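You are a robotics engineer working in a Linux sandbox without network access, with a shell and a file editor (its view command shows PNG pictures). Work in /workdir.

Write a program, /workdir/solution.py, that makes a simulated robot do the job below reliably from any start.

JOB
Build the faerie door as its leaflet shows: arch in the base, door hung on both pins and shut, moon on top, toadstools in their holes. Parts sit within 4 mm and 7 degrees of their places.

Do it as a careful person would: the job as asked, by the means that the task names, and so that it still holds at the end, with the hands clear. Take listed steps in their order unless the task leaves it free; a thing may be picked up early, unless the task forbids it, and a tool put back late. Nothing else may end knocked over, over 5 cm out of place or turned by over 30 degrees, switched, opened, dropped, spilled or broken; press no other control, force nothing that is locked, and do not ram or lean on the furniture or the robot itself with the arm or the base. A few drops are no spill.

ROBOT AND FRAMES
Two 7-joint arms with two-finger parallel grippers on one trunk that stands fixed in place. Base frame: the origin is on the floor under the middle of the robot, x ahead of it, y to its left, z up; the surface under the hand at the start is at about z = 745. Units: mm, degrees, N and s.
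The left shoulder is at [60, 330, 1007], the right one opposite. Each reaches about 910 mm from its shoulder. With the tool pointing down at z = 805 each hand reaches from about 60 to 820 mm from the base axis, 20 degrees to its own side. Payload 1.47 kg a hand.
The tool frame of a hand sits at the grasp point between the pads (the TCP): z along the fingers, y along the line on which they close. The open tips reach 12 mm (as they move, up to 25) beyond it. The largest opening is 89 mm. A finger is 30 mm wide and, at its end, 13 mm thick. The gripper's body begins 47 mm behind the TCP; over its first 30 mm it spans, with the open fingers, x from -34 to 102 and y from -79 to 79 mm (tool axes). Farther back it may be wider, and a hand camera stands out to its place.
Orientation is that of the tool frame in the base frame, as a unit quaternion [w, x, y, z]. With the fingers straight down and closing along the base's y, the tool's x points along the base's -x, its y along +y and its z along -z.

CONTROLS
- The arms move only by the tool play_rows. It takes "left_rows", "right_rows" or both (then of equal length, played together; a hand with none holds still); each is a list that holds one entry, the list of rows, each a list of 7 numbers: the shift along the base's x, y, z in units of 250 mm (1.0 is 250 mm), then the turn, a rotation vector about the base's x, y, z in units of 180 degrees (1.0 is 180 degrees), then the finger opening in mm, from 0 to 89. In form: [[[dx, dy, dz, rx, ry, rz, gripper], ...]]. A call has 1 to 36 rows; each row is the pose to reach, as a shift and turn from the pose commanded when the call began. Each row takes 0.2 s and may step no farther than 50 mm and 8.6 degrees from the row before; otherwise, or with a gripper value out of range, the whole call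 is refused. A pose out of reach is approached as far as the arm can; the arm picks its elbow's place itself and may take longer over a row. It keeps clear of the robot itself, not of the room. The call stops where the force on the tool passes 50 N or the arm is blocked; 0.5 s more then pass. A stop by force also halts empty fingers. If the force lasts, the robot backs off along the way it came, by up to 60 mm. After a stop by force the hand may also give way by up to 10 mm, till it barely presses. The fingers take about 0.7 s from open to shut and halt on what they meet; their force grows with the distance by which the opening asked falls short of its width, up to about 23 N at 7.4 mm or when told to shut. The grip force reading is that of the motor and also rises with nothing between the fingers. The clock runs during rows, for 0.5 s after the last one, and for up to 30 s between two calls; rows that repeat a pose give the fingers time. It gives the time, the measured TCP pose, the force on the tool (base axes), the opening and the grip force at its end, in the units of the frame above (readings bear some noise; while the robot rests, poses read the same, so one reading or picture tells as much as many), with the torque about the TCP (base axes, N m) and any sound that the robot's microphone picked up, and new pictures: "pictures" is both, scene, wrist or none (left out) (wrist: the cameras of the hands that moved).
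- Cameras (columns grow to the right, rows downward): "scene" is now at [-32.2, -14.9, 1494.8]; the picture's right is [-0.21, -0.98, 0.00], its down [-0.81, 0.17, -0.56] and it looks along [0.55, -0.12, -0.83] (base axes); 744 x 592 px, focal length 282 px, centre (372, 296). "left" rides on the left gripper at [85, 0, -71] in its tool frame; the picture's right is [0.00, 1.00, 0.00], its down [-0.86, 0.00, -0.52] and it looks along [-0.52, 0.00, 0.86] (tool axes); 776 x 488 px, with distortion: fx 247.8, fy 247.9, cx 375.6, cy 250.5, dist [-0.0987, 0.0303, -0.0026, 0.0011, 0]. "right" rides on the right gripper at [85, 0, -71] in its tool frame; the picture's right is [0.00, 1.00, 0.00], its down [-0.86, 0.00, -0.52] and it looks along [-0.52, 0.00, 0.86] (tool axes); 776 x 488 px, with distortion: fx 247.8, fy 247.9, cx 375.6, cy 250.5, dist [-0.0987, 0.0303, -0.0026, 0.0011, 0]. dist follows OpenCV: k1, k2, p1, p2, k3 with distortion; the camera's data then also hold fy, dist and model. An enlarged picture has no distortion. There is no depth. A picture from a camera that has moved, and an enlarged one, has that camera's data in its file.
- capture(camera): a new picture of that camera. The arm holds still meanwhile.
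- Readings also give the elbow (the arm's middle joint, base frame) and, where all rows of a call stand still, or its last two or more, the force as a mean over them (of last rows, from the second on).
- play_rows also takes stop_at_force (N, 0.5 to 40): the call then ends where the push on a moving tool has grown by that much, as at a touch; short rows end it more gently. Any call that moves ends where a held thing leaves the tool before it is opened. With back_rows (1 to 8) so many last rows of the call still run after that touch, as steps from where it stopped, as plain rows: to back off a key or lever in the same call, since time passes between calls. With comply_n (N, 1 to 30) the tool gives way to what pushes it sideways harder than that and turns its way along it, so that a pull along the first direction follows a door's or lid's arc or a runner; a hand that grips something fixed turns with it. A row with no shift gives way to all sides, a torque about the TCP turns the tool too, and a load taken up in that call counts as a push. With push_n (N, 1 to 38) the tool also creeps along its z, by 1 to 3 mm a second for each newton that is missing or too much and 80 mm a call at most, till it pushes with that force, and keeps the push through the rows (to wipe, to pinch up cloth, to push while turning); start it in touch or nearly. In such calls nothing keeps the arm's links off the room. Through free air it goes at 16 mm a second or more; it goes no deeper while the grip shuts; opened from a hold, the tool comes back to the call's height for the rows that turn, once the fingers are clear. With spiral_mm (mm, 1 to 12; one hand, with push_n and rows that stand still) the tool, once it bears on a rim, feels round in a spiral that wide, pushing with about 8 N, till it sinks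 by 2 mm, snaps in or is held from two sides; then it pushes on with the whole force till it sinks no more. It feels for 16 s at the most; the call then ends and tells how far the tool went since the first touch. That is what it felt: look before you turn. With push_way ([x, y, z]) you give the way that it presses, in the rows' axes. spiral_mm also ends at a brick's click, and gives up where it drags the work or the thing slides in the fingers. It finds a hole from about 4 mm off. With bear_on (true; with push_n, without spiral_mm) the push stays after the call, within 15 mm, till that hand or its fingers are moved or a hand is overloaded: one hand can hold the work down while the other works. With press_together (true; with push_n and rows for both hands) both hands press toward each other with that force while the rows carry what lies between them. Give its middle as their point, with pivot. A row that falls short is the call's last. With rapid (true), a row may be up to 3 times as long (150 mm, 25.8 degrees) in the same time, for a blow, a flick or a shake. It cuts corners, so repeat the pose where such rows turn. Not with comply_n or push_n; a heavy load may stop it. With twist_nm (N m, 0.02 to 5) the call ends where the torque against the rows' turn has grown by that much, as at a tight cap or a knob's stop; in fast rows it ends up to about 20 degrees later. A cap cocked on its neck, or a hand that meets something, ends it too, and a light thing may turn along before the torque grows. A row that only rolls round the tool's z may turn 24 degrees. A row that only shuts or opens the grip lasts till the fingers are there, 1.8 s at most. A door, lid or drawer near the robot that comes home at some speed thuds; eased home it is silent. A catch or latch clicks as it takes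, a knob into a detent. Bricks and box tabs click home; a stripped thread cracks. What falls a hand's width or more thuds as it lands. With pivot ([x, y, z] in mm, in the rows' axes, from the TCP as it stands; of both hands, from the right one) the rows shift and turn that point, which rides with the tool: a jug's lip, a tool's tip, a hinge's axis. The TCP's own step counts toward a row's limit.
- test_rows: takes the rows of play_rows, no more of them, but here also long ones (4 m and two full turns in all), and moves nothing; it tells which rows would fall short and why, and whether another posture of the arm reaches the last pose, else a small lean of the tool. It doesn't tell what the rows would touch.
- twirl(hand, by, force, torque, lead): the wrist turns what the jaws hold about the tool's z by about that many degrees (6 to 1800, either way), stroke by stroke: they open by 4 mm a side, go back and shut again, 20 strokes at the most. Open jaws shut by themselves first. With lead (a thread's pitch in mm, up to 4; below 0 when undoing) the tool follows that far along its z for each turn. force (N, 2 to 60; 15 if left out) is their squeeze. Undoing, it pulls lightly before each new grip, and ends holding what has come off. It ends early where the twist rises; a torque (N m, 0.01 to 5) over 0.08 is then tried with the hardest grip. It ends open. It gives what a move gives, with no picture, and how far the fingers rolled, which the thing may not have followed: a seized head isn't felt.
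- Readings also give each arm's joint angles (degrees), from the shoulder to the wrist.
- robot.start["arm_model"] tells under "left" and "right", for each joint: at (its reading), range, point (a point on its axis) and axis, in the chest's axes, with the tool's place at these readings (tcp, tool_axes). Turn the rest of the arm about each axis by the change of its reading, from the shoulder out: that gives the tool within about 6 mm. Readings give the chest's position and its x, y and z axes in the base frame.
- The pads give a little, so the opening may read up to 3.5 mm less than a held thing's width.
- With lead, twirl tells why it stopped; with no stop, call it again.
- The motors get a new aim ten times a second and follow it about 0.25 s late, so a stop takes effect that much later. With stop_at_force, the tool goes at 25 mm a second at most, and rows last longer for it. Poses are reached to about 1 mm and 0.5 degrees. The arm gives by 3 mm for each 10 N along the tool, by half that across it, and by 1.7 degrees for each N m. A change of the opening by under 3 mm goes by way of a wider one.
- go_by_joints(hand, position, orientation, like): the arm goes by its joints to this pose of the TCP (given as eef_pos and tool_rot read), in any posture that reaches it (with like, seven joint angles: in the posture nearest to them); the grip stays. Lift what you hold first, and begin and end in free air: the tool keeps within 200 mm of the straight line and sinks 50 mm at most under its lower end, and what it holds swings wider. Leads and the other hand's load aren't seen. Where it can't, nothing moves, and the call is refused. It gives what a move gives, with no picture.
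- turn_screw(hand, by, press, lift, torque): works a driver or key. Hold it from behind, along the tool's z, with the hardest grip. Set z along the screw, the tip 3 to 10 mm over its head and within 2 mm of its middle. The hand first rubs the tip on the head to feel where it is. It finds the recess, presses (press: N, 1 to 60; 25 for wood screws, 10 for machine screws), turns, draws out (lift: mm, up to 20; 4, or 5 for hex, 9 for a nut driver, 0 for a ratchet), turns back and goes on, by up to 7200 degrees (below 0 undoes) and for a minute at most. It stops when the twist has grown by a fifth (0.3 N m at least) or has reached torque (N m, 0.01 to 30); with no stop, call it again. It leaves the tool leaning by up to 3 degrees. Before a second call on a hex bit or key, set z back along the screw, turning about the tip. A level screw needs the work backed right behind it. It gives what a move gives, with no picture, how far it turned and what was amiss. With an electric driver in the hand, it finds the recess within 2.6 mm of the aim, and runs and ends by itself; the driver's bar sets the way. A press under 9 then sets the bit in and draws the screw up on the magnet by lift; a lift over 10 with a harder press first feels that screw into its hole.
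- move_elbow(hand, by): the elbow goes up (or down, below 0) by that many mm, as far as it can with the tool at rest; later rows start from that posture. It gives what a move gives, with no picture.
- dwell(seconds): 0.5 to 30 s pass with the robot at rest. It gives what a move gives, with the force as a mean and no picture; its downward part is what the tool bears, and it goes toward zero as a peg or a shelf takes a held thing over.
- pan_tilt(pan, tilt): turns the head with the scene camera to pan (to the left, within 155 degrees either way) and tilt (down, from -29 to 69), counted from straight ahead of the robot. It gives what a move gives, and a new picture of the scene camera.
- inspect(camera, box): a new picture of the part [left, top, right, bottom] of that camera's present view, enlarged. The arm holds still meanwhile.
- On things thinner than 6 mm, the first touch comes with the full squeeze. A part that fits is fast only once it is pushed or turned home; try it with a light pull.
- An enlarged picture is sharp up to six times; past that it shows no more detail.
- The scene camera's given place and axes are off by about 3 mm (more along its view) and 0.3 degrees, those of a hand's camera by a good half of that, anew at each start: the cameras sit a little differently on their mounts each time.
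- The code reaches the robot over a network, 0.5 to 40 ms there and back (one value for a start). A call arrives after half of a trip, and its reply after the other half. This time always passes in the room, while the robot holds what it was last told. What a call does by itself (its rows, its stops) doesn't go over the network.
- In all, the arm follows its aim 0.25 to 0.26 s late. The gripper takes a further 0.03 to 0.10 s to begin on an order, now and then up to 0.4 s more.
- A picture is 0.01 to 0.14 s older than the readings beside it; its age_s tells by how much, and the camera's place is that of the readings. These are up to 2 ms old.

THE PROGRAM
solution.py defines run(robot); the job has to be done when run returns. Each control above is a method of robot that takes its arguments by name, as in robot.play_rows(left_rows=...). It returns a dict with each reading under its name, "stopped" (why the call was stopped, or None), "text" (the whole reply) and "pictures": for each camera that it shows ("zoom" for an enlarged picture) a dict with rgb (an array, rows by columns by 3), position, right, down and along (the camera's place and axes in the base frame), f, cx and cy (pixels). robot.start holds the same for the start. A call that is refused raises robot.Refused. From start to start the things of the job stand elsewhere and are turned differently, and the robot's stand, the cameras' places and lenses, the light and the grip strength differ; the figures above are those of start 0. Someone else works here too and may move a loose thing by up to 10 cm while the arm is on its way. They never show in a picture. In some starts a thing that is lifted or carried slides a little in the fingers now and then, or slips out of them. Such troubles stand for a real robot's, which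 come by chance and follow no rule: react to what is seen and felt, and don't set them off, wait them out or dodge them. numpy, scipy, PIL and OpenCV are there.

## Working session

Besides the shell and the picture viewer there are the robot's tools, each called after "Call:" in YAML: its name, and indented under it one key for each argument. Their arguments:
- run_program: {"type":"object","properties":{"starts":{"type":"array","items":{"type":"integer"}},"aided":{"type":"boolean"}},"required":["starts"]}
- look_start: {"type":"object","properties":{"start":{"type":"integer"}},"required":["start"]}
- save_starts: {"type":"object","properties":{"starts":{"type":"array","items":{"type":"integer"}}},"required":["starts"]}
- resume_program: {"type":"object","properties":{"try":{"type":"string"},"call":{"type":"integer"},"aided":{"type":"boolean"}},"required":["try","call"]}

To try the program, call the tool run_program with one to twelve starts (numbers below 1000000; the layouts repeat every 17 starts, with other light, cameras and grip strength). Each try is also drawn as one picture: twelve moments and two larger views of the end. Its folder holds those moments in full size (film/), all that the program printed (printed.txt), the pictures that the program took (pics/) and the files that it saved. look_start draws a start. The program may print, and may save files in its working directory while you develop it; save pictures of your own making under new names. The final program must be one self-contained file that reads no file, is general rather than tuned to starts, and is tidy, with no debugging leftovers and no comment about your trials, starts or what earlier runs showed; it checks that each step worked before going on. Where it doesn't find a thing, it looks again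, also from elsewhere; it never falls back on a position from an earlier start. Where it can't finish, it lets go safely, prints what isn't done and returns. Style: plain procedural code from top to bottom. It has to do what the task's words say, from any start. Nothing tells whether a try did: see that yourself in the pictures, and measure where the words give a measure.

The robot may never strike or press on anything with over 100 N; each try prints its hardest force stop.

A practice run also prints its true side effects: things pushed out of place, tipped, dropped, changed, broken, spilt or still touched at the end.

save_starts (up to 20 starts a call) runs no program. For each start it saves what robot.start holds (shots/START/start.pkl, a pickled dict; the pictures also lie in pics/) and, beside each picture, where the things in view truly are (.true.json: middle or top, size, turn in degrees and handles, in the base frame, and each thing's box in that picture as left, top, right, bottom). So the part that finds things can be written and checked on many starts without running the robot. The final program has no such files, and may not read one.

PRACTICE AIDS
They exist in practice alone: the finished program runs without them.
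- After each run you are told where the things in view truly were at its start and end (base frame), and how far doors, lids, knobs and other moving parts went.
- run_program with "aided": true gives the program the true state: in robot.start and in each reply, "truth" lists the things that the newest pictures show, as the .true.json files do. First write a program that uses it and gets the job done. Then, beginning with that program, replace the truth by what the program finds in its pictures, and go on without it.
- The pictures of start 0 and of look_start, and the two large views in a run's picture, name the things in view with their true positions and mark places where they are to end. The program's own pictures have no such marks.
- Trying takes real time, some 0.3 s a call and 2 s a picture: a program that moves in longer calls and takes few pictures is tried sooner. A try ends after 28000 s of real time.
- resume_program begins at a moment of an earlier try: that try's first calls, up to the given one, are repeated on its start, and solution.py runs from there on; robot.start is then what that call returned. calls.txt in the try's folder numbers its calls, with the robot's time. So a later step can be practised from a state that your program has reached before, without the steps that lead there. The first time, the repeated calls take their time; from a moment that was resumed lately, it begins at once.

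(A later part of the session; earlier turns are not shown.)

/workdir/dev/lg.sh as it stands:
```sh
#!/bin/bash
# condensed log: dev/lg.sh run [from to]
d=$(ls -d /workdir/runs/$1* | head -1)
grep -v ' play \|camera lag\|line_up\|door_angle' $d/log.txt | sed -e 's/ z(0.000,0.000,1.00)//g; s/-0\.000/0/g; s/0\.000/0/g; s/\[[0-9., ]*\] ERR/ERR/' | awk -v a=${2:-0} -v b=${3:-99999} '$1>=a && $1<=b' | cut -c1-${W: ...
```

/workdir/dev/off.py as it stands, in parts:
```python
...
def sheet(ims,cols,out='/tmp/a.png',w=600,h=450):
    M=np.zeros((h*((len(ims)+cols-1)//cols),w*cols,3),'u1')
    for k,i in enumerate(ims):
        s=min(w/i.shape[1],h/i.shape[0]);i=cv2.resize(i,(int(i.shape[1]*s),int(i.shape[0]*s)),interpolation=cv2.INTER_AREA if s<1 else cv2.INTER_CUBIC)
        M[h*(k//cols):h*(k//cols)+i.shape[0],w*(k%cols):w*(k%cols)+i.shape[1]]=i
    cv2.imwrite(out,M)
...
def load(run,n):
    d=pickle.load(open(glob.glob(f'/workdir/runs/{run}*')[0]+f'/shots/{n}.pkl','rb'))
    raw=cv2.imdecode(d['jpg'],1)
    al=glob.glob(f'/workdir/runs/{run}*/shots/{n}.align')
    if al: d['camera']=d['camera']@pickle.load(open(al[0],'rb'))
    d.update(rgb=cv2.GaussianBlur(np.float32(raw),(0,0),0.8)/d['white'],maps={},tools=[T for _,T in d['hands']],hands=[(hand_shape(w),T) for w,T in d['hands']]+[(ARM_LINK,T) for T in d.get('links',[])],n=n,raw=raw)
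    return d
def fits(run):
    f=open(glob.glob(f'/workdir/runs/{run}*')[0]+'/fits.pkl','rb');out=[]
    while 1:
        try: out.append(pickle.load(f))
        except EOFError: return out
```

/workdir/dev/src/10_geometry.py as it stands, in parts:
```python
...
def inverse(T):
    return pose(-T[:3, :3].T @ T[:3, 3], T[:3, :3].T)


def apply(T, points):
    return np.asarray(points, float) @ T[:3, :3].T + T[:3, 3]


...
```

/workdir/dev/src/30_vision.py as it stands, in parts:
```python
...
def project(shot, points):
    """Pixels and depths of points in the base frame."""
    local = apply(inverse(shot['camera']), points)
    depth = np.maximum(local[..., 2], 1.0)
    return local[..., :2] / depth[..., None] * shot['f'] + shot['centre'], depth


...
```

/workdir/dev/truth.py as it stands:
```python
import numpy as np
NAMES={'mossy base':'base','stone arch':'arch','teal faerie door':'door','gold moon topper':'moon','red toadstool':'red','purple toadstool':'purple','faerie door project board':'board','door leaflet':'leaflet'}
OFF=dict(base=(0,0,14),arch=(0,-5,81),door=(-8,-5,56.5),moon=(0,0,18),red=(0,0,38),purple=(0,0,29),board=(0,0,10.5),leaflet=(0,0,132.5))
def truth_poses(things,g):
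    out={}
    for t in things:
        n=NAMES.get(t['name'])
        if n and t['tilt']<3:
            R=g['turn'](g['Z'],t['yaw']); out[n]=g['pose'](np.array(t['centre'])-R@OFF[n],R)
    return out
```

```bash
cd /workdir; ls runs | tail -2; dev/lg.sh 013 | grep -v 'search_flat\|take \|let_go\| locate \|fit_part' | cut -c1-175 | head -90
```

```text
013_start2
013_start3
  8   26s  calibrate right 
 17   64s  calibrate left 
 22   90s   route <492.8,-196.2,985.7 yaw90.1 z(0.003,-0.261,-0.97)> <335.9,-189.4,994.8 yaw150.0 z(0.433,-0.250,-0.87)> 70 3.1s
 25  119s   route <335.6,-189.3,994.4 yaw149.7 z(0.435,-0.250,-0.87)> <491.5,-250.4,1000.3 yaw-90.0 z(0,-0.259,-0.97)> 60 1.7s
 30  152s  survey 
 41  192s   measure board [#12,#13,#14] <461.2,-177.9,744.3 yaw-96.2> sure 0.49 moved ERR[ 0.2  0.1 -0.2] tilt0.0/0 yaw-0.2
 45  201s   measure base [#12,#13,#14] <493.0,-282.5,753.3 yaw-96.2 z(0,0,1.00)> sure 0.56 moved ERR[-1.  -0.5 -0.7] tilt0.0/0 yaw-0.2
 45  202s   align base [1.6 0.3 6.3] [-0.19, 0.14, -0.05] 0.74
 45  202s   measure door [#12,#13,#14,#15] <434.5,-45.5,753.2 yaw-96.8 z(0.009,0.003,1.00)> sure 0.51 moved ERR[-1.  -0.8 -0.3] tilt0.5/0 yaw-0.8
 45  204s   search red -> [<315.9,-289.6,754.1 yaw124.1 z(-0.014,0.005,1.00)>,0.55] (2.5s)
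 45  206s   search purple -> [<611.6,-150.8,744.1 yaw172.3 z(0.048,-0.014,1.00)>,0.59] (1.5s)
 45  209s   search moon -> [<593.5,-33.5,753.2 yaw-105.0 z(0.001,0.037,1.00)>,0.50] (3.0s)
 45  209s   measure arch [#12,#13,#14,#15] <543.1,-57.2,753.6 yaw-96.3 z(0.017,-0.003,1.00)> sure 0.58 moved ERR[-0.8 -0.7 -0.3] tilt1.0/0 yaw-0.3
 50  235s    measure arch [#16,#17] <545.1,-57.3,754.9 yaw-96.3 z(0.004,0.003,1.00)> sure 0.83 moved ERR[ 0.1 -0.4  0.9] tilt0.3/0 yaw-0.3
 50  237s   plan_move arch -> [right,grasp(0, 0, 0)c5<0.0,0.0,139.7 yaw180.0 z(0,0,-1.00)>,goal(base<0.0,32.0,14.0 yaw0.0>)] (1.4s)
 52  247s    measure arch [#18] <544.5,-57.6,754.9 yaw-96.4 z(0.003,0.003,1.00)> sure 0.74 moved ERR[-0.5 -0.7  0.9] tilt0.2/0 yaw-0.4
 59  263s   put right goal(base<0.0,32.0,14.0 yaw0.0>) 
 61  274s    measure base [#19] <492.4,-283.0,753.3 yaw-96.3> sure 0.84 moved ERR[-1.6 -1.  -0.7] tilt0.0/0 yaw-0.3
 64  279s     hold arch #20 [0.76, 0.68] shift [0.1 0.7 0.8] turn [-0.5  0.1 -0.2] ERR[ 0.2 -0.3 -0.4] tilt0.5/0 yaw0.2
 66  285s    lower right goal(base<0.0,32.0,14.0 yaw0.0>) 
 71  347s     hold arch #23 [0.61, 0.61] shift [-0.6 -0.3 -0.3] turn [ 0.2 -0.2 -0.4] ERR[-0.  -0.5 -0. ] tilt0.4/0 yaw0.2
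 71  347s    lower -> True
 77  374s    measure arch [#26,#27] <525.1,-286.3,767.9 yaw-98.0 z(-0.003,0,1.00)> sure 0.71 moved ERR[0.6 0.6 0.9] tilt0.2/0 yaw0.0
 81  386s    measure door [#28,#29] <436.0,-44.2,754.1 yaw-96.1 z(-0.001,-0.006,1.00)> sure 0.70 moved ERR[-0.2 -0.   0.6] tilt0.4/0 yaw-0.1
 81  386s   plan_move door -> [right,grasp(0, 0, 0)c3<0.0,0.0,104.4 yaw180.0 z(0,0,-1.00)>,goal(arch<-27.0,-59.3,18.0 yaw-70.0>)] (0.7s)
 83  392s    measure door [#30] <435.9,-44.9,754.1 yaw-96.3 z(-0.002,-0.006,1.00)> sure 0.79 moved ERR[-0.3 -0.8  0.6] tilt0.4/0 yaw-0.3
 89  405s   put right goal(arch<-27.0,-59.3,18.0 yaw-70.0>) 
 91  413s    measure arch [#31] <524.5,-286.1,767.9 yaw-97.9 z(-0.003,0,1.00)> sure 0.77 moved ERR[0.1 0.8 0.9] tilt0.2/0 yaw0.1
 94  418s     hold door #32 [0.79, 0.71] shift [-0.2 -0.5 -0.2] turn [-0.2 -0.6  0.1] ERR[-0.9  0.9  0.1] tilt0.3/0 yaw-0.0
 96  426s    lower right goal(arch<-27.0,-59.3,18.0 yaw-70.0>) 
100  440s     hold door #35 [0.75, 0.66] shift [-0.4 -0.2 -0.8] turn [ 0.3 -0.6 -0.2] ERR[-0.1  1.2  1. ] tilt0.6/0 yaw0.1
100  440s    lower -> True
106  462s    measure door [#38,#39] <470.4,-251.3,783.8 yaw-167.9 z(-0.049,0.002,1.00)> sure 0.77 moved ERR[ 0.4 -0.6  0.5] tilt2.8/3 yaw0.1
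106  462s   shut_door 
115  504s    measure door [#40,#41] <511.7,-284.0,785.3 yaw-98.8 z(0.002,-0.023,1.00)> sure 0.73 moved ERR[ 0.1 -0.7 -0. ] tilt1.4/1 yaw0.2
119  520s    measure moon [#42,#43] <593.7,-32.1,755.0 yaw-105.4 z(-0.002,0.008,1.00)> sure 0.72 moved ERR[-0.4  0.   1. ] tilt0.5/0 yaw179.6
119  521s   plan_move moon -> [right,grasp(2, 0, 0)c8<0.0,0.0,41.0 yaw90.0 z(0,0,-1.00)>,goal(arch<0.0,0.0,150.3 yaw0.0>)] (1.2s)
121  531s    measure moon [#44] <593.6,-32.1,755.0 yaw-105.1 z(-0.002,0.008,1.00)> sure 0.80 moved ERR[-0.5  0.   1. ] tilt0.5/0 yaw179.9
125  543s   put right goal(arch<0.0,0.0,150.3 yaw0.0>) 
127  557s    measure arch [#45] <524.9,-285.9,767.9 yaw-97.7 z(-0.003,0,1.00)> sure 0.66 moved ERR[-0.5  0.9  0.9] tilt0.2/0 yaw0.3
130  562s     hold moon #46 [0.85, 0.67] shift [-0.6 -0.8  0.2] turn [ 0.1 -0.5 -0.1] ERR[-0.5  1.   0.7] tilt0.3/1 yaw-179.9
131  567s    lower right goal(arch<0.0,0.0,150.3 yaw0.0>) 
136  625s     hold moon #49 [0.83, 0.67] shift [-0.2  0.1 -0.1] turn [0.2 0.6 0.1] ERR[-0.6  0.6  1.1] tilt1.0/0 yaw-179.6
136  625s    lower -> False
138  632s    measure arch [#52] <524.9,-286.0,767.9 yaw-97.4 z(-0.003,0,1.00)> sure 0.67 moved ERR[-0.5 -0.1  0.9] tilt0.2/0 yaw0.6
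141  637s     hold moon #53 [0.83, 0.63] shift [-0.3  0.3 -1.9] turn [-0.4 -2.2 -0.1] ERR[-0.7  1.5  0.4] tilt2.3/4 yaw179.6
143  641s    lower right goal(arch<0.0,0.0,150.3 yaw0.0>) 
148  696s     hold moon #56 [0.8, 0.69] shift [ 0.7 -0.2 -0.3] turn [-0.4  1.3 -0.5] ERR[-0.1  1.4  0.5] tilt1.4/3 yaw-179.0
148  696s    lower -> False
150  704s    measure arch [#59] <525.3,-287.0,767.9 yaw-97.3 z(-0.003,0,1.00)> sure 0.67 moved ERR[-0.2 -0.2  0.9] tilt0.2/0 yaw0.7
153  709s     hold moon #60 [0.84, 0.69] shift [-0.5  1.3  0.1] turn [-1.5 -0.9  0.1] ERR[-0.7  1.   0.5] tilt2.1/3 yaw-179.3
154  711s    lower right goal(arch<0.0,0.0,150.3 yaw0.0>) 
159  766s     hold moon #63 [0.87, 0.72] shift [ 0.3  0.4 -0.2] turn [-0.9  0.6  0. ] ERR[-0.1  0.9  1. ] tilt1.2/1 yaw-179.5
159  766s    lower -> False
161  774s    measure arch [#66] <525.5,-287.3,767.9 yaw-97.3 z(-0.003,0,1.00)> sure 0.64 moved ERR[0.  0.6 0.9] tilt0.2/0 yaw0.7
164  778s     hold moon #67 [0.84, 0.7] shift [-0.2  0.2  0.1] turn [-0.4  0.1 -0. ] ERR[-0.6  0.3  0.3] tilt0.9/1 yaw-179.1
166  783s    lower right goal(arch<0.0,0.0,150.3 yaw0.0>) 
171  839s     hold moon #70 [0.87, 0.68] shift [ 1.2  0.  -0.7] turn [-0.3  1.5  0.1] ERR[0.5 0.8 1.3] tilt2.1/0 yaw-179.6
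171  839s    lower -> False
173  847s    measure arch [#73] <525.2,-287.0,767.9 yaw-97.2 z(-0.003,0,1.00)> sure 0.69 moved ERR[-0.3  0.8  0.9] tilt0.2/0 yaw-0.2
176  851s     hold moon #74 [0.84, 0.67] shift [-1.2  0.1  0.8] turn [-0.2 -1.2 -0.1] ERR[-0.3  0.9  0.5] tilt1.2/2 yaw-179.4
179  857s    lower right goal(arch<0.0,0.0,150.3 yaw0.0>) 
184  910s     hold moon #77 [0.88, 0.63] shift [ 0.3 -0.  -0.3] turn [0.  0.2 0. ] ERR[0.3 0.7 0.9] tilt0.4/1 yaw-179.9
184  910s    lower -> False
185  918s    !! put the moon does not go in
185  918s   recover 
185  918s    put_down right 
185  918s     put right goal(board<-30.0,-69.9,9.0 yaw0.0>) 
187  931s      measure board [#80] <460.9,-178.3,744.3 yaw-96.4> sure 0.52 moved ERR[-0.1  0.7 -0.2] tilt0.0/0 yaw-0.4
190  935s       hold moon #81 [0.33, 0.62] shift [-0.7  0.1  0.2] turn [ 0.1 -1.1 -0.1] ERR[-1.   0.3  0.4] tilt1.0/1 yaw-179.2
192  941s      lower right goal(board<-30.0,-69.9,9.0 yaw0.0>) 
193  944s      lower -> True
200  966s    measure moon [#84,#85] <395.3,-140.7,754.9 yaw-97.5 z(0.006,0.005,1.00)> sure 0.72 moved ERR[-0.6  0.4  0.9] tilt0.4/0 yaw179.5
200  967s   plan_move moon -> [right,grasp(2, 0, 180)c8<0.0,0.0,41.0 yaw-90.0 z(0,0,-1.00)>,goal(arch<0.0,0.0,150.3 yaw180.0>)] (0.7s)
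202  977s    measure moon [#86] <395.6,-141.4,754.9 yaw-97.8 z(0.006,0.004,1.00)> sure 0.79 moved ERR[-0.3 -0.3  0.9] tilt0.4/0 yaw179.2
207  991s   put right goal(arch<0.0,0.0,150.3 yaw180.0>) 
210 1015s    measure arch [#87] <525.0,-286.8,767.9 yaw-97.2 z(-0.003,0,1.00)> sure 0.69 moved ERR[0.5 1.  0.9] tilt0.2/0 yaw-0.2
213 1019s     hold moon #88 [0.84, 0.64] shift [ 0.2 -0.3  0. ] turn [-0.4  0.5  0. ] ERR[-0.3  0.6  0.3] tilt0.7/0 yaw-179.2
215 1027s    lower right goal(arch<0.0,0.0,150.3 yaw180.0>) 
220 1099s     hold moon #91 [0.83, 0.59] shift [-0.7  0.2  0.3] turn [-0.1 -0.5  0.1] ERR[-1.5  0.6  0.6] tilt0.1/0 yaw-179.4
220 1099s    lower -> False
222 1111s    measure arch [#94] <524.6,-286.1,767.9 yaw-97.4 z(-0.003,0,1.00)> sure 0.64 moved ERR[ 0.1 -0.2  0.9] tilt0.2/0 yaw0.6
225 1117s     hold moon #95 [0.85, 0.67] shift [ 0.6 -0.1 -0.5] turn [ 0. -0.  0.] ERR[-0.5  0.3  0.8] tilt0.2/0 yaw-179.3
226 1120s    lower right goal(arch<0.0,0.0,150.3 yaw180.0>) 
231 1193s     hold moon #98 [0.79, 0.64] shift [ 0.7 -0.1 -0.6] turn [-0.5  1.1  0.1] ERR[0.2 0.4 1.6] tilt1.5/0 yaw179.9
231 1193s    lower -> False
233 1205s    measure arch [#101] <525.4,-286.7,767.9 yaw-97.3 z(-0.003,0,1.00)> sure 0.69 moved ERR[-0.1  0.1  0.9] tilt0.2/0 yaw0.7
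236 1210s     hold moon #102 [0.85, 0.64] shift [-0.8 -0.6 -1.7] turn [ 1.1 -0.8 -0.1] ERR[-0.6  0.7  0.3] tilt1.3/3 yaw-179.7
238 1215s    lower right goal(arch<0.0,0.0,150.3 yaw180.0>) 
243 1283s     hold moon #105 [0.85, 0.69] shift [ 0.1 -0.4 -0.2] turn [ 0.6 -0.2 -0.1] ERR[0.1 0.2 0.1] tilt0.7/2 yaw180.0
```

```bash
cd /workdir && cat > /tmp/t.py <<'E'
exec(open('/workdir/dev/off.py').read())
for run in ('013_start2','013_start3'):
  print(run)
  for name,T,ns,W in fits(run):
    if name=='moon' and 'arch' in W:
        D=inverse(W['arch'])@T
        if np.linalg.norm(D[:2,3])<8 and D[2,3]<165:
            r=np.degrees(np.arctan2(D[1,0],D[0,0]));print(ns[0],D[:3,3].round(1),'yaw',round((r+90)%180-90,1),'tilt',np.degrees(D[:2,2]).round(1),end=' | ')
  print()
E
python3 /tmp/t.py | cut -c1-3000; awk '$1>=130 && $1<=148' runs/013_start2/log.txt | grep ' play ' | sed 's/ z([-0-9.,]*)//; s/q \[.*\]//' | cut -c1-170; grep END runs/013_start3/log.txt; grep -n 'lower -> \|SPIRAL' runs/013_start3/log.txt | sed 's/ z([-0-9.,]*)//; s/q \[.*\]//' | tail -12 | cut -c1-170
```

```text
013_start2
49 [ -1.5   0.  153.2] yaw 1.1 tilt [-0.1 -0.9] | 56 [ -0.2  -0.2 153.7] yaw 0.5 tilt [ 0.1 -1.2] | 63 [  0.4   0.4 153.1] yaw -0.1 tilt [-0.7 -0.9] | 70 [  0.2   0.  153.5] yaw -1.3 tilt [-0.4 -1.9] | 77 [  0.2   0.7 153. ] yaw -0.7 tilt [ 0.1 -0.2] | 91 [ -1.4   0.6 152.7] yaw 0.8 tilt [-0.   0.3] | 98 [  0.8  -0.4 153.7] yaw -0.7 tilt [-0.4 -1.3] | 105 [  0.9   0.4 153.2] yaw -0.7 tilt [ 0.7 -0.1] | 112 [  1.    0.1 153.3] yaw -1.4 tilt [ 0.4 -0.6] | 119 [ -1.5   2.1 151.7] yaw -0.4 tilt [-0.3 -1.8] | 139 [  0.5   0.2 152.8] yaw 0.1 tilt [-0.4 -0.3] | 146 [ -1.2   0.1 152.8] yaw 1.2 tilt [ 0.1 -0.1] | 153 [ -2.1   0.  153.1] yaw 0.2 tilt [0.1 2.4] | 160 [ -0.9   1.1 152.2] yaw 0.2 tilt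 [-0.1  1.3] | 163 [  0.4  -0.2 153.3] yaw 0.1 tilt [-0.3 -0.5] | 165 [ -0.3  -0.1 153.3] yaw 0.3 tilt [-0.3 -0.5] | 170 [  0.2  -1.7 153.5] yaw 0.2 tilt [-0.4  2.3] | 177 [  0.2   0.  153.1] yaw -0.9 tilt [-0.2 -0.1] | 184 [  0.9  -0.1 153.2] yaw -0.9 tilt [-0.4  0.3] | 191 [ -1.7   0.1 153.1] yaw 1.0 tilt [ 0.2 -0.1] | 198 [  1.3   0.5 152.7] yaw -0.3 tilt [-0.4 -0.2] | 212 [  0.2   0.5 153.1] yaw -1.0 tilt [-0.2 -0.5] | 219 [ -1.1   0.5 152.4] yaw 0.4 tilt [-0.6 -0.1] | 222 [ -1.4   0.8 153. ] yaw 0.5 tilt [-0.1  0.1] | 224 [ -1.5   0.6 153. ] yaw 0.7 tilt [-0.1  0.1] | 229 [  0.4   0.9 153. ] yaw 0.0 tilt [ 0.6 -0.7] | 236 [  0.6   0.2 153.6] yaw 1.1 tilt [ 0.3 -1.9] | 243 [  1.   -0.2 151.8] yaw 0.4 tilt [0.5 0.9] | 246 [  0.2   2.3 153.2] yaw -0.3 tilt [0.2 1.4] | 248 [ -0.1   1.6 153.2] yaw -1.1 tilt [0.3 1.4] | 253 [ -0.9   0.9 152.5] yaw 0.3 tilt [ 0.  -0.2] | 260 [ -1.    2.4 151.9] yaw -0.8 tilt [-0.3 -0.2] | 267 [ -0.5   1.2 152.5] yaw 1.5 tilt [-0.2  0.4] | 274 [ -0.6  -1.4 152.8] yaw -1.0 tilt [ 0.3 -0. ] | 281 [ -0.4   2.3 151.2] yaw -0.4 tilt [-0.8 -0.2] | 298 [ -0.4   0.8 153. ] yaw 0.5 tilt [-0.9  0.1] | 305 [  0.7   0.6 153.1] yaw -0.0 tilt [-0.3 -1.3] | 312 [  0.4   1.5 152.1] yaw 1.6 tilt [-0.2  0.1] | 315 [  1.2   1.3 153.4] yaw 1.0 tilt [-0.4 -0.5] | 317 [  0.9   1.6 153.4] yaw 1.2 tilt [-0.4 -0.5] | 322 [  1.    0.2 153.5] yaw -0.7 tilt [-0.1 -1.8] | 329 [ -0.5   0.4 152.4] yaw 1.2 tilt [-0.2  0.1] | 332 [ -0.3   0.8 153.2] yaw 1.4 tilt [ 0.3 -0.8] | 334 [ -0.1   0.5 153.2] yaw 1.6 tilt [ 0.3 -0.8] | 339 [  0.2   0.2 153.1] yaw -0.5 tilt [ 0.1 -0.1] | 346 [  0.7   1.4 152.5] yaw 0.9 tilt [0.3 0. ] | 353 [ -1.3   1.  152.4] yaw 0.9 tilt [0. 0.] | 360 [  0.1  -0.3 153.2] yaw -0.7 tilt [ 0.7 -0.2] | 367 [ -0.3  -0.5 152.5] yaw -1.4 tilt [ 0.6 -0.4] |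 370 [ -1.4   1.  152.9] yaw -0.7 tilt [-0.3 -0.8] | 372 [ -1.6   0.9 152.9] yaw -0.8 tilt [-0.3 -0.7] | 377 [  0.4   0.1 152.9] yaw 0.3 tilt [ 0.1 -0.6] | 384 [ -0.    0.9 152.9] yaw 1.2 tilt [-0.3 -0.6] | 391 [  0.8  -0.9 153.8] yaw -0.8 tilt [0.1 0.5] | 398 [  0.4  -0.3 153.7] yaw 0.6 tilt [-0.2 -1.7] | 405 [  1.4   0.2 153.2] yaw -0.4 tilt [ 0.2 -0.8] | 419 [ -0.3   1.4 152.4] yaw -0.8 tilt [0.2 0.3] | 426 [  0.5  -0.2 153.8] yaw 1.2 tilt [-0.1 -2.2] | 433 [  0.   -0.3 154. ] yaw 1.3 tilt [-0.
013_start3
49 [ -1.6   3.1 154.1] yaw -0.0 tilt [-0.2 -2.8] | 56 [  0.3   1.2 152.1] yaw 0.9 tilt [ 0.4 -2.9] | 59 [ -0.3   0.7 153.1] yaw 1.9 tilt [-0.1 -0.1] | 61 [  0.7   0.1 153.1] yaw 2.2 tilt [-0.1 -0.1] | 66 [  0.6  -1.9 153.9] yaw 0.6 tilt [ 0.1 -0.3] | 73 [  1.4  -1.7 153.8] yaw 0.8 tilt [ 0.2 -1.7] | 80 [  1.2  -1.1 153.5] yaw 0.9 tilt [ 0.2 -0.6] | 87 [  0.6  -2.1 153.6] yaw 0.8 tilt [ 0.5 -1. ] | 94 [  0.7  -2.6 153.7] yaw 0.7 tilt [ 0.5 -0.9] | 108 [ -0.3   0.3 152.1] yaw 1.0 tilt [-0.3  0.4] | 111 [  0.7   0.6 153.2] yaw 0.8 tilt [-0.1 -0.9] | 113 [  0.8   1.2 153.2] yaw 0.9 tilt [-0.1 -0.9] | 118 [  1.4  -0.4 152.5] yaw -0.5 tilt [0.6 0.7] | 125 [  1.5  -1.9 153.9] yaw 1.0 tilt [ 0.4 -1.8] | 132 [  0.4  -0.1 152.9] yaw 0.3 tilt [ 0.2 -1.1] | 139 [  1.   -0.4 152.6] yaw 0.8 tilt [-0.1  1.1] | 146 [  1.4  -1.9 153.6] yaw 1.1 tilt [ 0.6 -1.2] | 163 [  0.2   0.7 153.1] yaw 0.5 tilt [-0.5  0.8] | 170 [ -0.8   1.  152.9] yaw -1.5 tilt [-1.8  0.7] | 177 [ -0.7  -0.7 152.6] yaw -0.2 tilt [-0.4 -0.4] | 180 [ -1.3  -0.7 152.8] yaw -0.1 tilt [ 0.1 -0. ] | 182 [ -1.2  -0.7 152.8] yaw 0.0 tilt [ 0.1 -0. ] | 187 [  1.1  -1.6 150.7] yaw 0.8 tilt [ 0.3 -0.6] | 190 [  0.9  -0.1 152.6] yaw 1.4 tilt [-0.6 -0.2] | 226 [  0.   -0.  153.1] yaw 0.9 tilt [ 0.1 -0.1] | 233 [ -1.2   0.3 153.3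] yaw 2.1 tilt [ 0.4 -0.7] | 235 [ -0.1   0.  153.3] yaw 1.4 tilt [ 0.3 -0.7] | 240 [  1.4  -1.2 153.9] yaw 0.6 tilt [ 0.2 -0.9] | 247 [  0.5  -0.2 152.8] yaw -0.9 tilt [ 0.3 -1.8] | 254 [  1.2   0.1 152.5] yaw -1.0 tilt [0.2 0.7] | 257 [ -0.9   1.3 153.6] yaw -0.6 tilt [1.4 0.8] | 259 [ -1.8   0.7 153.6] yaw -0.4 tilt [1.4 0.8] | 264 [  0.7  -0.7 152.1] yaw -0.6 tilt [0. 0.] | 267 [  1.2   0.4 152.6] yaw -0.3 tilt [-1.   0.1] | 269 [  2.   -1.  152.6] yaw -0.1 tilt [-1.   0.1] | 274 [  1.   -1.6 153.9] yaw 1.5 tilt [ 0.4 -1.5] | 281 [  1.7  -0.8 153.6] yaw 1.2 tilt [ 0.1 -2.2] | 288 [ -0.5   0.2 152.9] yaw -0.9 tilt [-0.  -0.2] | 295 [  1.5  -1.5 153.6] yaw 0.9 tilt [-0.4 -0.2] | 302 [  1.3  -1.9 153.9] yaw 1.3 tilt [ 0.2 -2.5] | 316 [ -1.2   0.9 153.5] yaw 1.0 tilt [0.3 1.7] | 323 [ -0.3   1.3 153.3] yaw 1.1 tilt [0.2 0.7] | 330 [ -0.9   2.  154.1] yaw -0.1 tilt [-0.3 -0.2] | 337 [ -1.4   0.1 152.9] yaw -0.9 tilt [-0.  -0.9] | 344 [  0.7   0.7 153.1] yaw 1.2 tilt [0.2 0.3] | 358 [ -1.2   4.6 154.3] yaw 0.4 tilt [ 0.2 -6.6] | 368 [ -1.3   3.8 154.1] yaw -0.3 tilt [ 0.1 -2.8] | 375 [  0.8   1.8 152.6] yaw 0.7 tilt [ 0.2 -3.6] | 382 [  0.3   0.9 153.1] yaw 1.3 tilt [0.7 0.1] | 389 [  1.6  -1.4 151.3] yaw 0.4 tilt [ 0.2 -0.1] | 392 [ -0.1  -0.3 152.7] yaw 0.8 tilt [-0.2  0.6] | 
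131  567s     play r 5 <524.4,-286.6,975.1 yaw-7.8> e [0.4 0.6 0.2] 0.4 F [-0.8  0.6 -0.3] w 39.5  5  
132  572s     play r 13 <524.4,-286.6,957.1 yaw-7.8> e [-0.   0.2  5.1] 0.4 F [0.1 0.3 1.5] w 39.5  3 ose now lies on the row's line, as far along as the tool got 
133  620s     play r 2 <524.4,-286.4,962.2 yaw-7.5> e [0.3 1.6 0.2] 0.9 F [-0.8 -2.7  5.6] w 39.5    SPIRAL
137  630s    play r 9 <525.0,-286.4,985.0 yaw-7.7> e [-0.3  1.5 -4.2] 0.9 F [-0.1 -0.4  0.2] w 39.5    
142  639s     play r 2 <523.9,-286.3,973.1 yaw-7.5> e [-0.6 -0.4  1.3] 0.4 F [-0.5 -0.4  0.3] w 39.5  5  
143  641s     play r 1 <523.9,-286.3,973.1 yaw-7.5> e [ 0.6 -0.1 -0.3] 0.3 F [ 0.  -0.3 -0.4] w 39.5  5  
144  647s     play r 12 <523.9,-286.3,955.1 yaw-7.5> e [0.7 1.2 5.5] 0.2 F [-0.3  0.3  0.8] w 39.5  3 ose now lies on the row's line, as far along as the tool got 
145  691s     play r 2 <524.6,-285.1,960.6 yaw-7.6> e [-1.5 -1.4  0. ] 0.5 F [-0.2  2.3  5.1] w 39.5    SPIRAL
846 4901s  END arch <-1.0,33.2,14.5 yaw1.2 z(-0.000,-0.002,1.00)>
846 4901s  END door <-0.7,-14.4,18.7 yaw-1.5 z(0.018,-0.007,1.00)>
846 4901s  END moon <-0.1,-0.3,152.7 yaw0.8 z(-0.004,0.010,1.00)>
846 4901s  END red <67.0,-25.0,13.0 yaw-139.9 z(-0.003,0.003,1.00)>
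846 4901s  END purple <-73.9,-28.0,12.7 yaw-19.6 z(0.014,-0.020,1.00)>
776:740 4308s    lower -> False
790:749 4346s      lower -> True
819:774 4475s     play l 2 <477.3,-163.7,960.4 yaw-142.2> e [-1.3 -2.1 -0.2] 0.5 F [0.  0.3 3.6] w 39.6    SPIRAL
821:777 4481s    lower -> False
833:791 4562s     play l 2 <475.8,-164.3,960.2 yaw-141.7> e [-0.4 -2.  -0.1] 0.3 F [-0.8  2.4  6.1] w 39.6    SPIRAL
835:794 4568s    lower -> False
845:804 4659s     play l 2 <477.8,-163.0,960.0 yaw-141.5> e [-2.  -0.3  0. ] 1.0 F [ 1.3 -1.3  4.9] w 39.6    SPIRAL
847:807 4665s    lower -> False
855:815 4747s     play l 2 <477.0,-163.3,959.9 yaw-141.3> e [-0.9  0.3  0.1] 1.0 F [ 1.7 -0.8  5.1] w 39.6    SPIRAL
857:818 4752s    lower -> False
867:828 4838s     play l 2 <476.8,-163.1,959.8 yaw-141.9> e [-0.7  1.4  0.3] 0.9 F [ 1.8 -1.7  4.4] w 39.6    SPIRAL
869:831 4844s    lower -> True
```

View /workdir/runs/013_start3/film.png

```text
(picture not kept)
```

```bash
cd /workdir && cat > /tmp/t.py <<'E'
exec(open('/workdir/dev/off.py').read())
F=fits('013_start2');ims=[]
def rectify(s,T,u,v,o,k=12,h=20):
    g=np.arange(-h,h,1/k);P=np.array(o)+g[None,:,None]*np.array(u)+g[:,None,None]*np.array(v)
    px=project(s,apply(T,P))[0].astype('f4');im=cv2.remap((np.clip(s['rgb']*1.3,0,1)**.75*255).astype('u1')[...,::-1].copy(),px,None,cv2.INTER_CUBIC)
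    for i in range(0,2*h,5):
        for j in range(0,2*h,5): cv2.circle(im,(i*k,j*k),2 if (i,j)!=(h,h) else 4,(0,0,255),-1)
    return im
for name,T,ns,W in F:
    if name=='arch' and ns[0] in (16,26):
        for n in ns:
            s=load('013_start2',n);ims.append(rectify(s,T,X,-Y,(0,0,153)));e=apply(inverse(T),s['camera'][:3,3]);print(n,e)
            if abs(e[1])>60: ims.append(rectify(s,T,X,-Z,(0,9*np.sign(e[1]),142)))
sheet(ims[:6],3,w=480,h=480)
E
python3 /tmp/t.py
```

```text
16 [148.86  13.91 281.11]
17 [-14.19 146.71 285.32]
26 [-147.23  -20.07  283.54]
27 [-19.55 147.89 282.03]
```

```bash
cd /workdir; ls dev/src; wc -l dev/src/*; cat dev/src/10_geometry* dev/src/20_shapes*
```

```text
10_geometry.py
20_shapes.py
30_vision.py
40_arms.py
50_looking.py
60_planning.py
70_job.py
90_dev.py
  162 dev/src/10_geometry.py
  107 dev/src/20_shapes.py
  266 dev/src/30_vision.py
  266 dev/src/40_arms.py
  270 dev/src/50_looking.py
  237 dev/src/60_planning.py
  259 dev/src/70_job.py
  101 dev/src/90_dev.py
 1668 total
"""Builds the faerie door: arch, door, moon, toadstools, in the leaflet's order.

Every part has a shape model. Parts are found by colour, measured by fitting the model's
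edges to pictures, and measured again in the hand just before they are lowered into place.
Poses are 4 x 4 matrices in the base frame; lengths are in mm and angles in degrees.
"""
from functools import lru_cache
from itertools import product

import cv2
import numpy as np
from scipy.spatial import ConvexHull
from scipy.spatial.transform import Rotation

X, Y, Z = np.eye(3)
RANDOM = np.random.default_rng(0)


# ---------------------------------------------------------------- poses

def turn(axis, degrees=1.0):
    return cv2.Rodrigues(np.asarray(axis, float) * np.radians(degrees))[0]


def turn_vector(R):
    return Rotation.from_matrix(R).as_rotvec(degrees=True)


def pose(p=(0, 0, 0), R=np.eye(3)):
    T = np.eye(4)
    T[:3, :3], T[:3, 3] = R, p
    return T


def inverse(T):
    return pose(-T[:3, :3].T @ T[:3, 3], T[:3, :3].T)


def apply(T, points):
    return np.asarray(points, float) @ T[:3, :3].T + T[:3, 3]


def shifted(T, by):
    return pose(T[:3, 3] + by, T[:3, :3])


def between(A, B, share):
    spin = turn(turn_vector(B[:3, :3] @ A[:3, :3].T), share)
    return pose(A[:3, 3] + share * (B[:3, 3] - A[:3, 3]), spin @ A[:3, :3])


def unit(v):
    return v / (np.linalg.norm(v, axis=-1, keepdims=True) + 1e-12)


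def angle(a, b):
    return np.degrees(np.arccos(np.clip(unit(a) @ unit(b), -1, 1)))


def apart(A, B):
    """Distance and angle between two poses."""
    return np.linalg.norm(A[:3, 3] - B[:3, 3]), np.linalg.norm(turn_vector(A[:3, :3] @ B[:3, :3].T))


# ---------------------------------------------------------------- shape models

PAINTS = ['plain', 'stone', 'teal', 'gold', 'red', 'purple', 'moss', 'wood', 'iron', 'cream', 'paper', 'ink', 'table']


def solid(corners, paint='plain'):
    """A convex piece."""
    hull = ConvexHull(np.array(corners, float))
    planes = hull.equations[np.unique(hull.equations.round(3) + 0.0, axis=0, return_index=True)[1]]
    return dict(hull=hull, planes=planes, paint=PAINTS.index(paint))


def block(xs, ys, zs, paint='plain'):
    return solid(list(product(xs, ys, zs)), paint)


def slab(outline, ys, paint):
    """An outline in x and z, drawn out along y."""
    return solid([(x, y, z) for x, z in outline for y in ys], paint)


def arc(x, y, radius, first=0, last=360, sides=16):
    a = np.radians(np.linspace(first, last, sides + 1))
    return np.c_[np.cos(a), np.sin(a)] * radius + (x, y)


def lathe(x, y, profile, paint, sides=16):
    """A profile of (radius, z), turned about an upright axis."""
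    return solid([(u, v, z) for r, z in profile for u, v in arc(x, y, r, sides=sides)[:-1]], paint)


def band(outer, inner, half, bevel, paint):
    """The strip between two lines in x and z, 2 * half thick, with bevelled edges."""
    sections = [[(x, side * y, z) for p, q in (ends, ends[::-1]) for side in (-1, 1)
                 for (x, z), y in ((p, half - bevel), (p + (q - p) * min(bevel / np.linalg.norm(q - p), 0.3), half))]
                for ends in np.stack([outer, inner], axis=1)]
    return [solid(a + b, paint) for a, b in zip(sections, sections[1:])]


def oblong(x, y, width, depth):
    return np.array([(-1, -1), (1, -1), (1, 1), (-1, 1), (-1, -1)]) * (width / 2, depth / 2) + (x, y)


def patch(outline, z, paint, frame=np.eye(4)):
    """Edges round a hole or spot (outline anticlockwise) in a face of the given paint."""
    corners, up = apply(frame, [(u, v, z) for u, v in outline]), frame[:3, 2]
    return [(a, b, up, up, np.cross(up, unit(b - a)), PAINTS.index(paint)) for a, b in zip(corners, corners[1:])]


def gaps(shape, points):
    """About how far each point lies outside a shape; below 0 inside it."""
    beyond = points @ shape['planes'][:, :3].T + shape['planes'][:, 3]
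    return np.maximum.reduceat(beyond, shape['starts'], axis=1).min(axis=1)


def least_gap(shape, T, points, most=30.0):
    """The smallest gap between a shape at T and any of the points, counted up to most."""
    local = apply(inverse(T), points)
    near = ((local > shape['box'][0] - most) & (local < shape['box'][1] + most)).all(axis=1)
    return min(most, gaps(shape, local[near]).min()) if near.any() else most


def make_shape(solids, patches=(), step=2.0, skin_step=4.0):
    """Joins convex pieces, and spreads sample points over their skin and along their edges."""
    shape = dict(planes=np.vstack([s['planes'] for s in solids]), solids=solids,
                 starts=np.cumsum([0] + [len(s['planes']) for s in solids[:-1]]),
                 corners=np.vstack([s['hull'].points for s in solids]))
    edges, skin = [], []
    for piece in solids:
        hull = piece['hull']
        normals, facets = hull.equations[:, :3], hull.points[hull.simplices]
        for i, k in product(range(len(normals)), range(3)):
            j = hull.neighbors[i, k]
            if j > i and normals[i] @ normals[j] < 0.9999:
                a, b = np.delete(facets[i], k, axis=0)
                edges.append((a, b, normals[i], normals[j], unit(normals[i] + normals[j]), piece['paint']))
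        areas = np.linalg.norm(np.cross(facets[:, 1] - facets[:, 0], facets[:, 2] - facets[:, 0]), axis=1)
        pick = RANDOM.choice(len(areas), int(hull.area / skin_step ** 2) + 1, p=areas / areas.sum())
        points = np.einsum('ni,nij->nj', RANDOM.dirichlet([1, 1, 1], len(pick)), facets[pick])
        skin.append(np.c_[points, normals[pick], np.full(len(pick), piece['paint'])])
    samples = []
    for a, b, n1, n2, out, paint in edges + list(patches):
        count = max(1, round(np.linalg.norm(b - a) / step))
        samples += [[*(a + (b - a) * (i + 0.5) / count), *unit(b - a), *n1, *n2, *out, paint] for i in range(count)]
    samples, skin = np.array(samples), RANDOM.permutation(np.vstack(skin))
    at, n1, n2 = samples[:, :3], samples[:, 6:9], samples[:, 9:12]
    bare = (gaps(shape, at + 0.1 * n1 - 0.05 * n2) > 0) & (gaps(shape, at + 0.1 * n2 - 0.05 * n1) > 0)
    shape['edges'] = samples[bare | (n1 == n2).all(axis=1)]
    shape['skin'] = skin[gaps(shape, skin[:, :3] + 0.1 * skin[:, 3:6]) > 0]
    shape['box'] = shape['corners'].min(axis=0), shape['corners'].max(axis=0)
    shape['points'] = np.vstack([np.unique(shape['corners'].round(1), axis=0), RANDOM.permutation(shape['edges'])[:400, :3],
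                                 shape['skin'][:300, :3]])
    shape['paint'] = solids[0]['paint']
    shape['middle'] = shape['skin'][shape['skin'][:, 6] == shape['paint'], :3].mean(axis=0)
    shape['radius'] = np.linalg.norm(shape['corners'] - shape['middle'], axis=1).max()
    return shape


# In a part's own frame x points to the right, y to the back and z up from its foot.
HINGE_ON_ARCH = np.array([-47.0, -16.45, 18])
HINGE_ON_DOOR = np.array([-47.1, -4.1, 0])


def arch_shape():
    x, y, _ = HINGE_ON_ARCH
    outer, inner = ([(r, 0), *arc(0, 94.3, r, 0, 180, 14), (-r, 0)] for r in (56, 34.1))
    solids = band(outer, inner, 8, 1, 'stone') + [block((-2.4, 2.4), (-2.4, 2.4), (150, 161.5), 'iron')]
    for ledge, tip in ((36, 47.1), (86, 101.2)):
        solids += [block((x - 4.4, x + 4.4), (y - 4.3, -8), (ledge - 4.3, ledge), 'iron'),
                   lathe(x, y, [(1.9, ledge), (1.9, tip - 2), (0.7, tip)], 'iron', 8)]
    return make_shape(solids)


def door_shape():
    x, y, _ = HINGE_ON_DOOR
    solids = [slab([(-37, 0), (37, 0), *arc(0, 76, 37, 0, 180, 12)], (-2.9, 2.9), 'teal')]
    for z in (22, 72):
        solids += [block((x + 4, 8), (-5, -2.9), (z - 3, z + 3), 'iron'), lathe(x, y, [(5.95, z - 4), (5.95, z + 4)], 'iron')]
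    knob = lathe(27.1, 48, [(5, 9), (5, 12), (3, 13)], 'gold', 12)['hull'].points
    return make_shape(solids + [solid(knob @ turn(X, 90).T, 'gold')], step=1.5, skin_step=3)


def moon_shape():
    solids = band(arc(0, 29.85, 20.05, 164, 376, 14), arc(0, 39.1, 18.4, 189, 351, 14), 5.5, 0.8, 'gold')
    return make_shape(solids + [block((-8.95, 8.95), (-6.95, 6.95), (0, 10.9), 'gold')], step=1, skin_step=2)


def toadstool_shape(paint, radius, stem, neck, rim, top):
    cap = [(0.93 * radius, neck), *arc(0, rim, (radius, top - rim), 0, 78, 6), (0.1, top)]
    stalk = [(stem - 0.8, 0), (stem, 0.8), (stem, neck)]
    return dict(make_shape([lathe(0, 0, cap, paint, 24), lathe(0, 0, stalk, 'cream', 12)], step=1.5, skin_step=2.5), round=True)


def base_shape():
    left = [(-49.7, -65.8), (-82.6, -57.2), (-89, -51.5), (-100.7, -11.6), (-96.1, 37.7), (-91.2, 46.2), (-71, 63)]
    right = [(51.8, -66.7), (86.6, -54), (91.1, -47.5), (99.9, -8), (94.6, 40.8), (92, 47.3), (70, 63.9)]
    solids = [solid([(k * x, k * y, z) for x, y in half + [(0, -61.8), (0, 68)] for k, z in layers], paint)
              for paint, layers in (('moss', ((1, 13), (1, 27), (0.985, 28))), ('plain', ((1, 0), (1, 13))))
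              for half in (left, right)]
    holes = [oblong(-45, 32, 23.2, 17.3), oblong(45, 32, 23.2, 17.3), arc(-73.9, -28, 5.8), arc(68, -26, 7.6)]
    stones = [arc(-0.1, -2, (22.9, 12.7), sides=9), arc(-12.1, -29.9, (16.1, 8.95), sides=9),
              arc(13.9, -45.9, (13.4, 7.45), sides=9)]
    patches = [e for hole in holes for e in patch(hole, 27.2, 'moss')]
    patches += [e for stone in stones for e in patch(stone, 28.8, 'moss')]
    return make_shape(solids, patches, step=3, skin_step=8)


def board_shape():
    racks = [((-198, -62), (53, 87)), ((-158, -96.5), (-56, -43.7)), ((-158, -96.5), (-36.4, -24.3)), ((75, 195), (-112, -78.4))]
    solids = [block((-230, 230), (-140, 140), (0, 9), 'wood')] + [block(xs, ys, (9, 21), 'wood') for xs, ys in racks]
    holes = [arc(100, -95.2, 7.8), arc(170, -95.2, 5.9)]
    shape = make_shape(solids, [e for hole in holes for e in patch(hole, 21, 'wood')], step=5, skin_step=16)
    around = [(x, y, 0, *Z, PAINTS.index('table')) for x in range(-275, 276, 10) for y in range(-185, 186, 10)
              if abs(x) > 235 or abs(y) > 145]
    return dict(shape, skin=RANDOM.permutation(np.vstack([shape['skin'], around])))


def leaflet_shape():
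    """The leaning sheet on its stand, with its darkest prints."""
    sheet = pose((0, -91, 2), turn(X, -27))
    prints = [((-192, -105), (180, 208)), ((62, 188), (22, 106)), ((-75, 22), (16, 46)), ((-55, -6), (46, 104)),
              ((35, 68), (192, 230))]
    solids = [slab([(-210, 0), (210, 0), (-210, 298), (210, 298)], (0, 4), 'paper')]
    solids += [block(us, (-0.3, 0), vs, 'ink') for us, vs in prints]
    solids = [solid(apply(sheet, piece['hull'].points), PAINTS[piece['paint']]) for piece in solids]
    stand = solid([(x, y, z) for x in (-205, 205) for y, z in ((-86, 0), (97, 0), (46, 255))])
    return make_shape(solids + [stand], step=8, skin_step=16)


SHAPES = dict(arch=arch_shape(), door=door_shape(), moon=moon_shape(), base=base_shape(), board=board_shape(),
              red=toadstool_shape('red', 24, 7, 58.3, 62.7, 76), purple=toadstool_shape('purple', 18, 5.2, 44.6, 48, 58.3),
              leaflet=leaflet_shape())
ARM_LINK = make_shape([lathe(0, 0, [(65, -50), (65, 400)], 'plain', 8)], step=500, skin_step=200)

# Room to keep out of. The table, the clutter beyond the board's ends and the space over things not yet
# found are placed by the board; the walls and the robot's own stands are in the base frame.
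ZONES = dict(table=[block((-900, 900), (-900, 900), (-300, 0))], unknown=[block((-330, 330), (-600, 600), (0, 190))],
             clutter=[solid([(x, side * y, z) for x in (-300, 300) for y, z in ((330, 0), (330, 60), (385, 115), (900, 115), (900, 0))])
                      for side in (-1, 1)],
             walls=[block((-500, 1500), (side * 540, side * 900), (0, 2000)) for side in (-1, 1)]
             + [lathe(x, y, [(r, 0), (r, top)], 'plain', 8) for x, y, r, top in ((60, 330, 85, 1100), (60, -330, 85, 1100), (-20, 0, 70, 1600))])
SHAPES.update({name: make_shape(solids, step=500, skin_step=200) for name, solids in ZONES.items()})


def fingertip(opening):
    """How far the fingertips reach beyond the TCP; they swing on links."""
    return np.sqrt(55 ** 2 - (opening / 2 - 9) ** 2) - 30.3


@lru_cache(maxsize=None)
def hand_shape(opening):
    """Fingers, links, body, wrist and camera, in the tool frame."""
    tip, solids = fingertip(opening), []
    for side in (-1, 1):
        y = side * (opening / 2 + np.array([0, 6, 13, 16, 31]))
        pad = [(-16, tip - 40), (16, tip - 40), (16, tip - 2.5), (13.5, tip), (-13.5, tip), (-16, tip - 2.5)]
        solids += [slab(pad, y[[0, 1]], 'plain'), block((-10, 10), y[[1, 2]], (tip - 40, tip - 7)),
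                   solid([(x, v, tip + z) for x in (-15, 15) for v, z in
                          ((y[0], -40), (y[3], -40), (y[4], -60), (y[4], -68), (y[0], -68))])]
    solids += [block((-32, 34), (-54, 54), (-150, -47)), block((-9, 9), (-86, 86), (-100, -43)),
               block((-60, -32), (-20, 20), (-150, -78)), lathe(0, 0, [(48, -250), (48, -150)], 'plain', 8),
               solid([(x, y, z) for y in (-15, 15) for x, z in ((70, -74), (98, -61), (108, -88), (34, -140), (34, -110))])]
    return make_shape(solids, step=6, skin_step=14)
```

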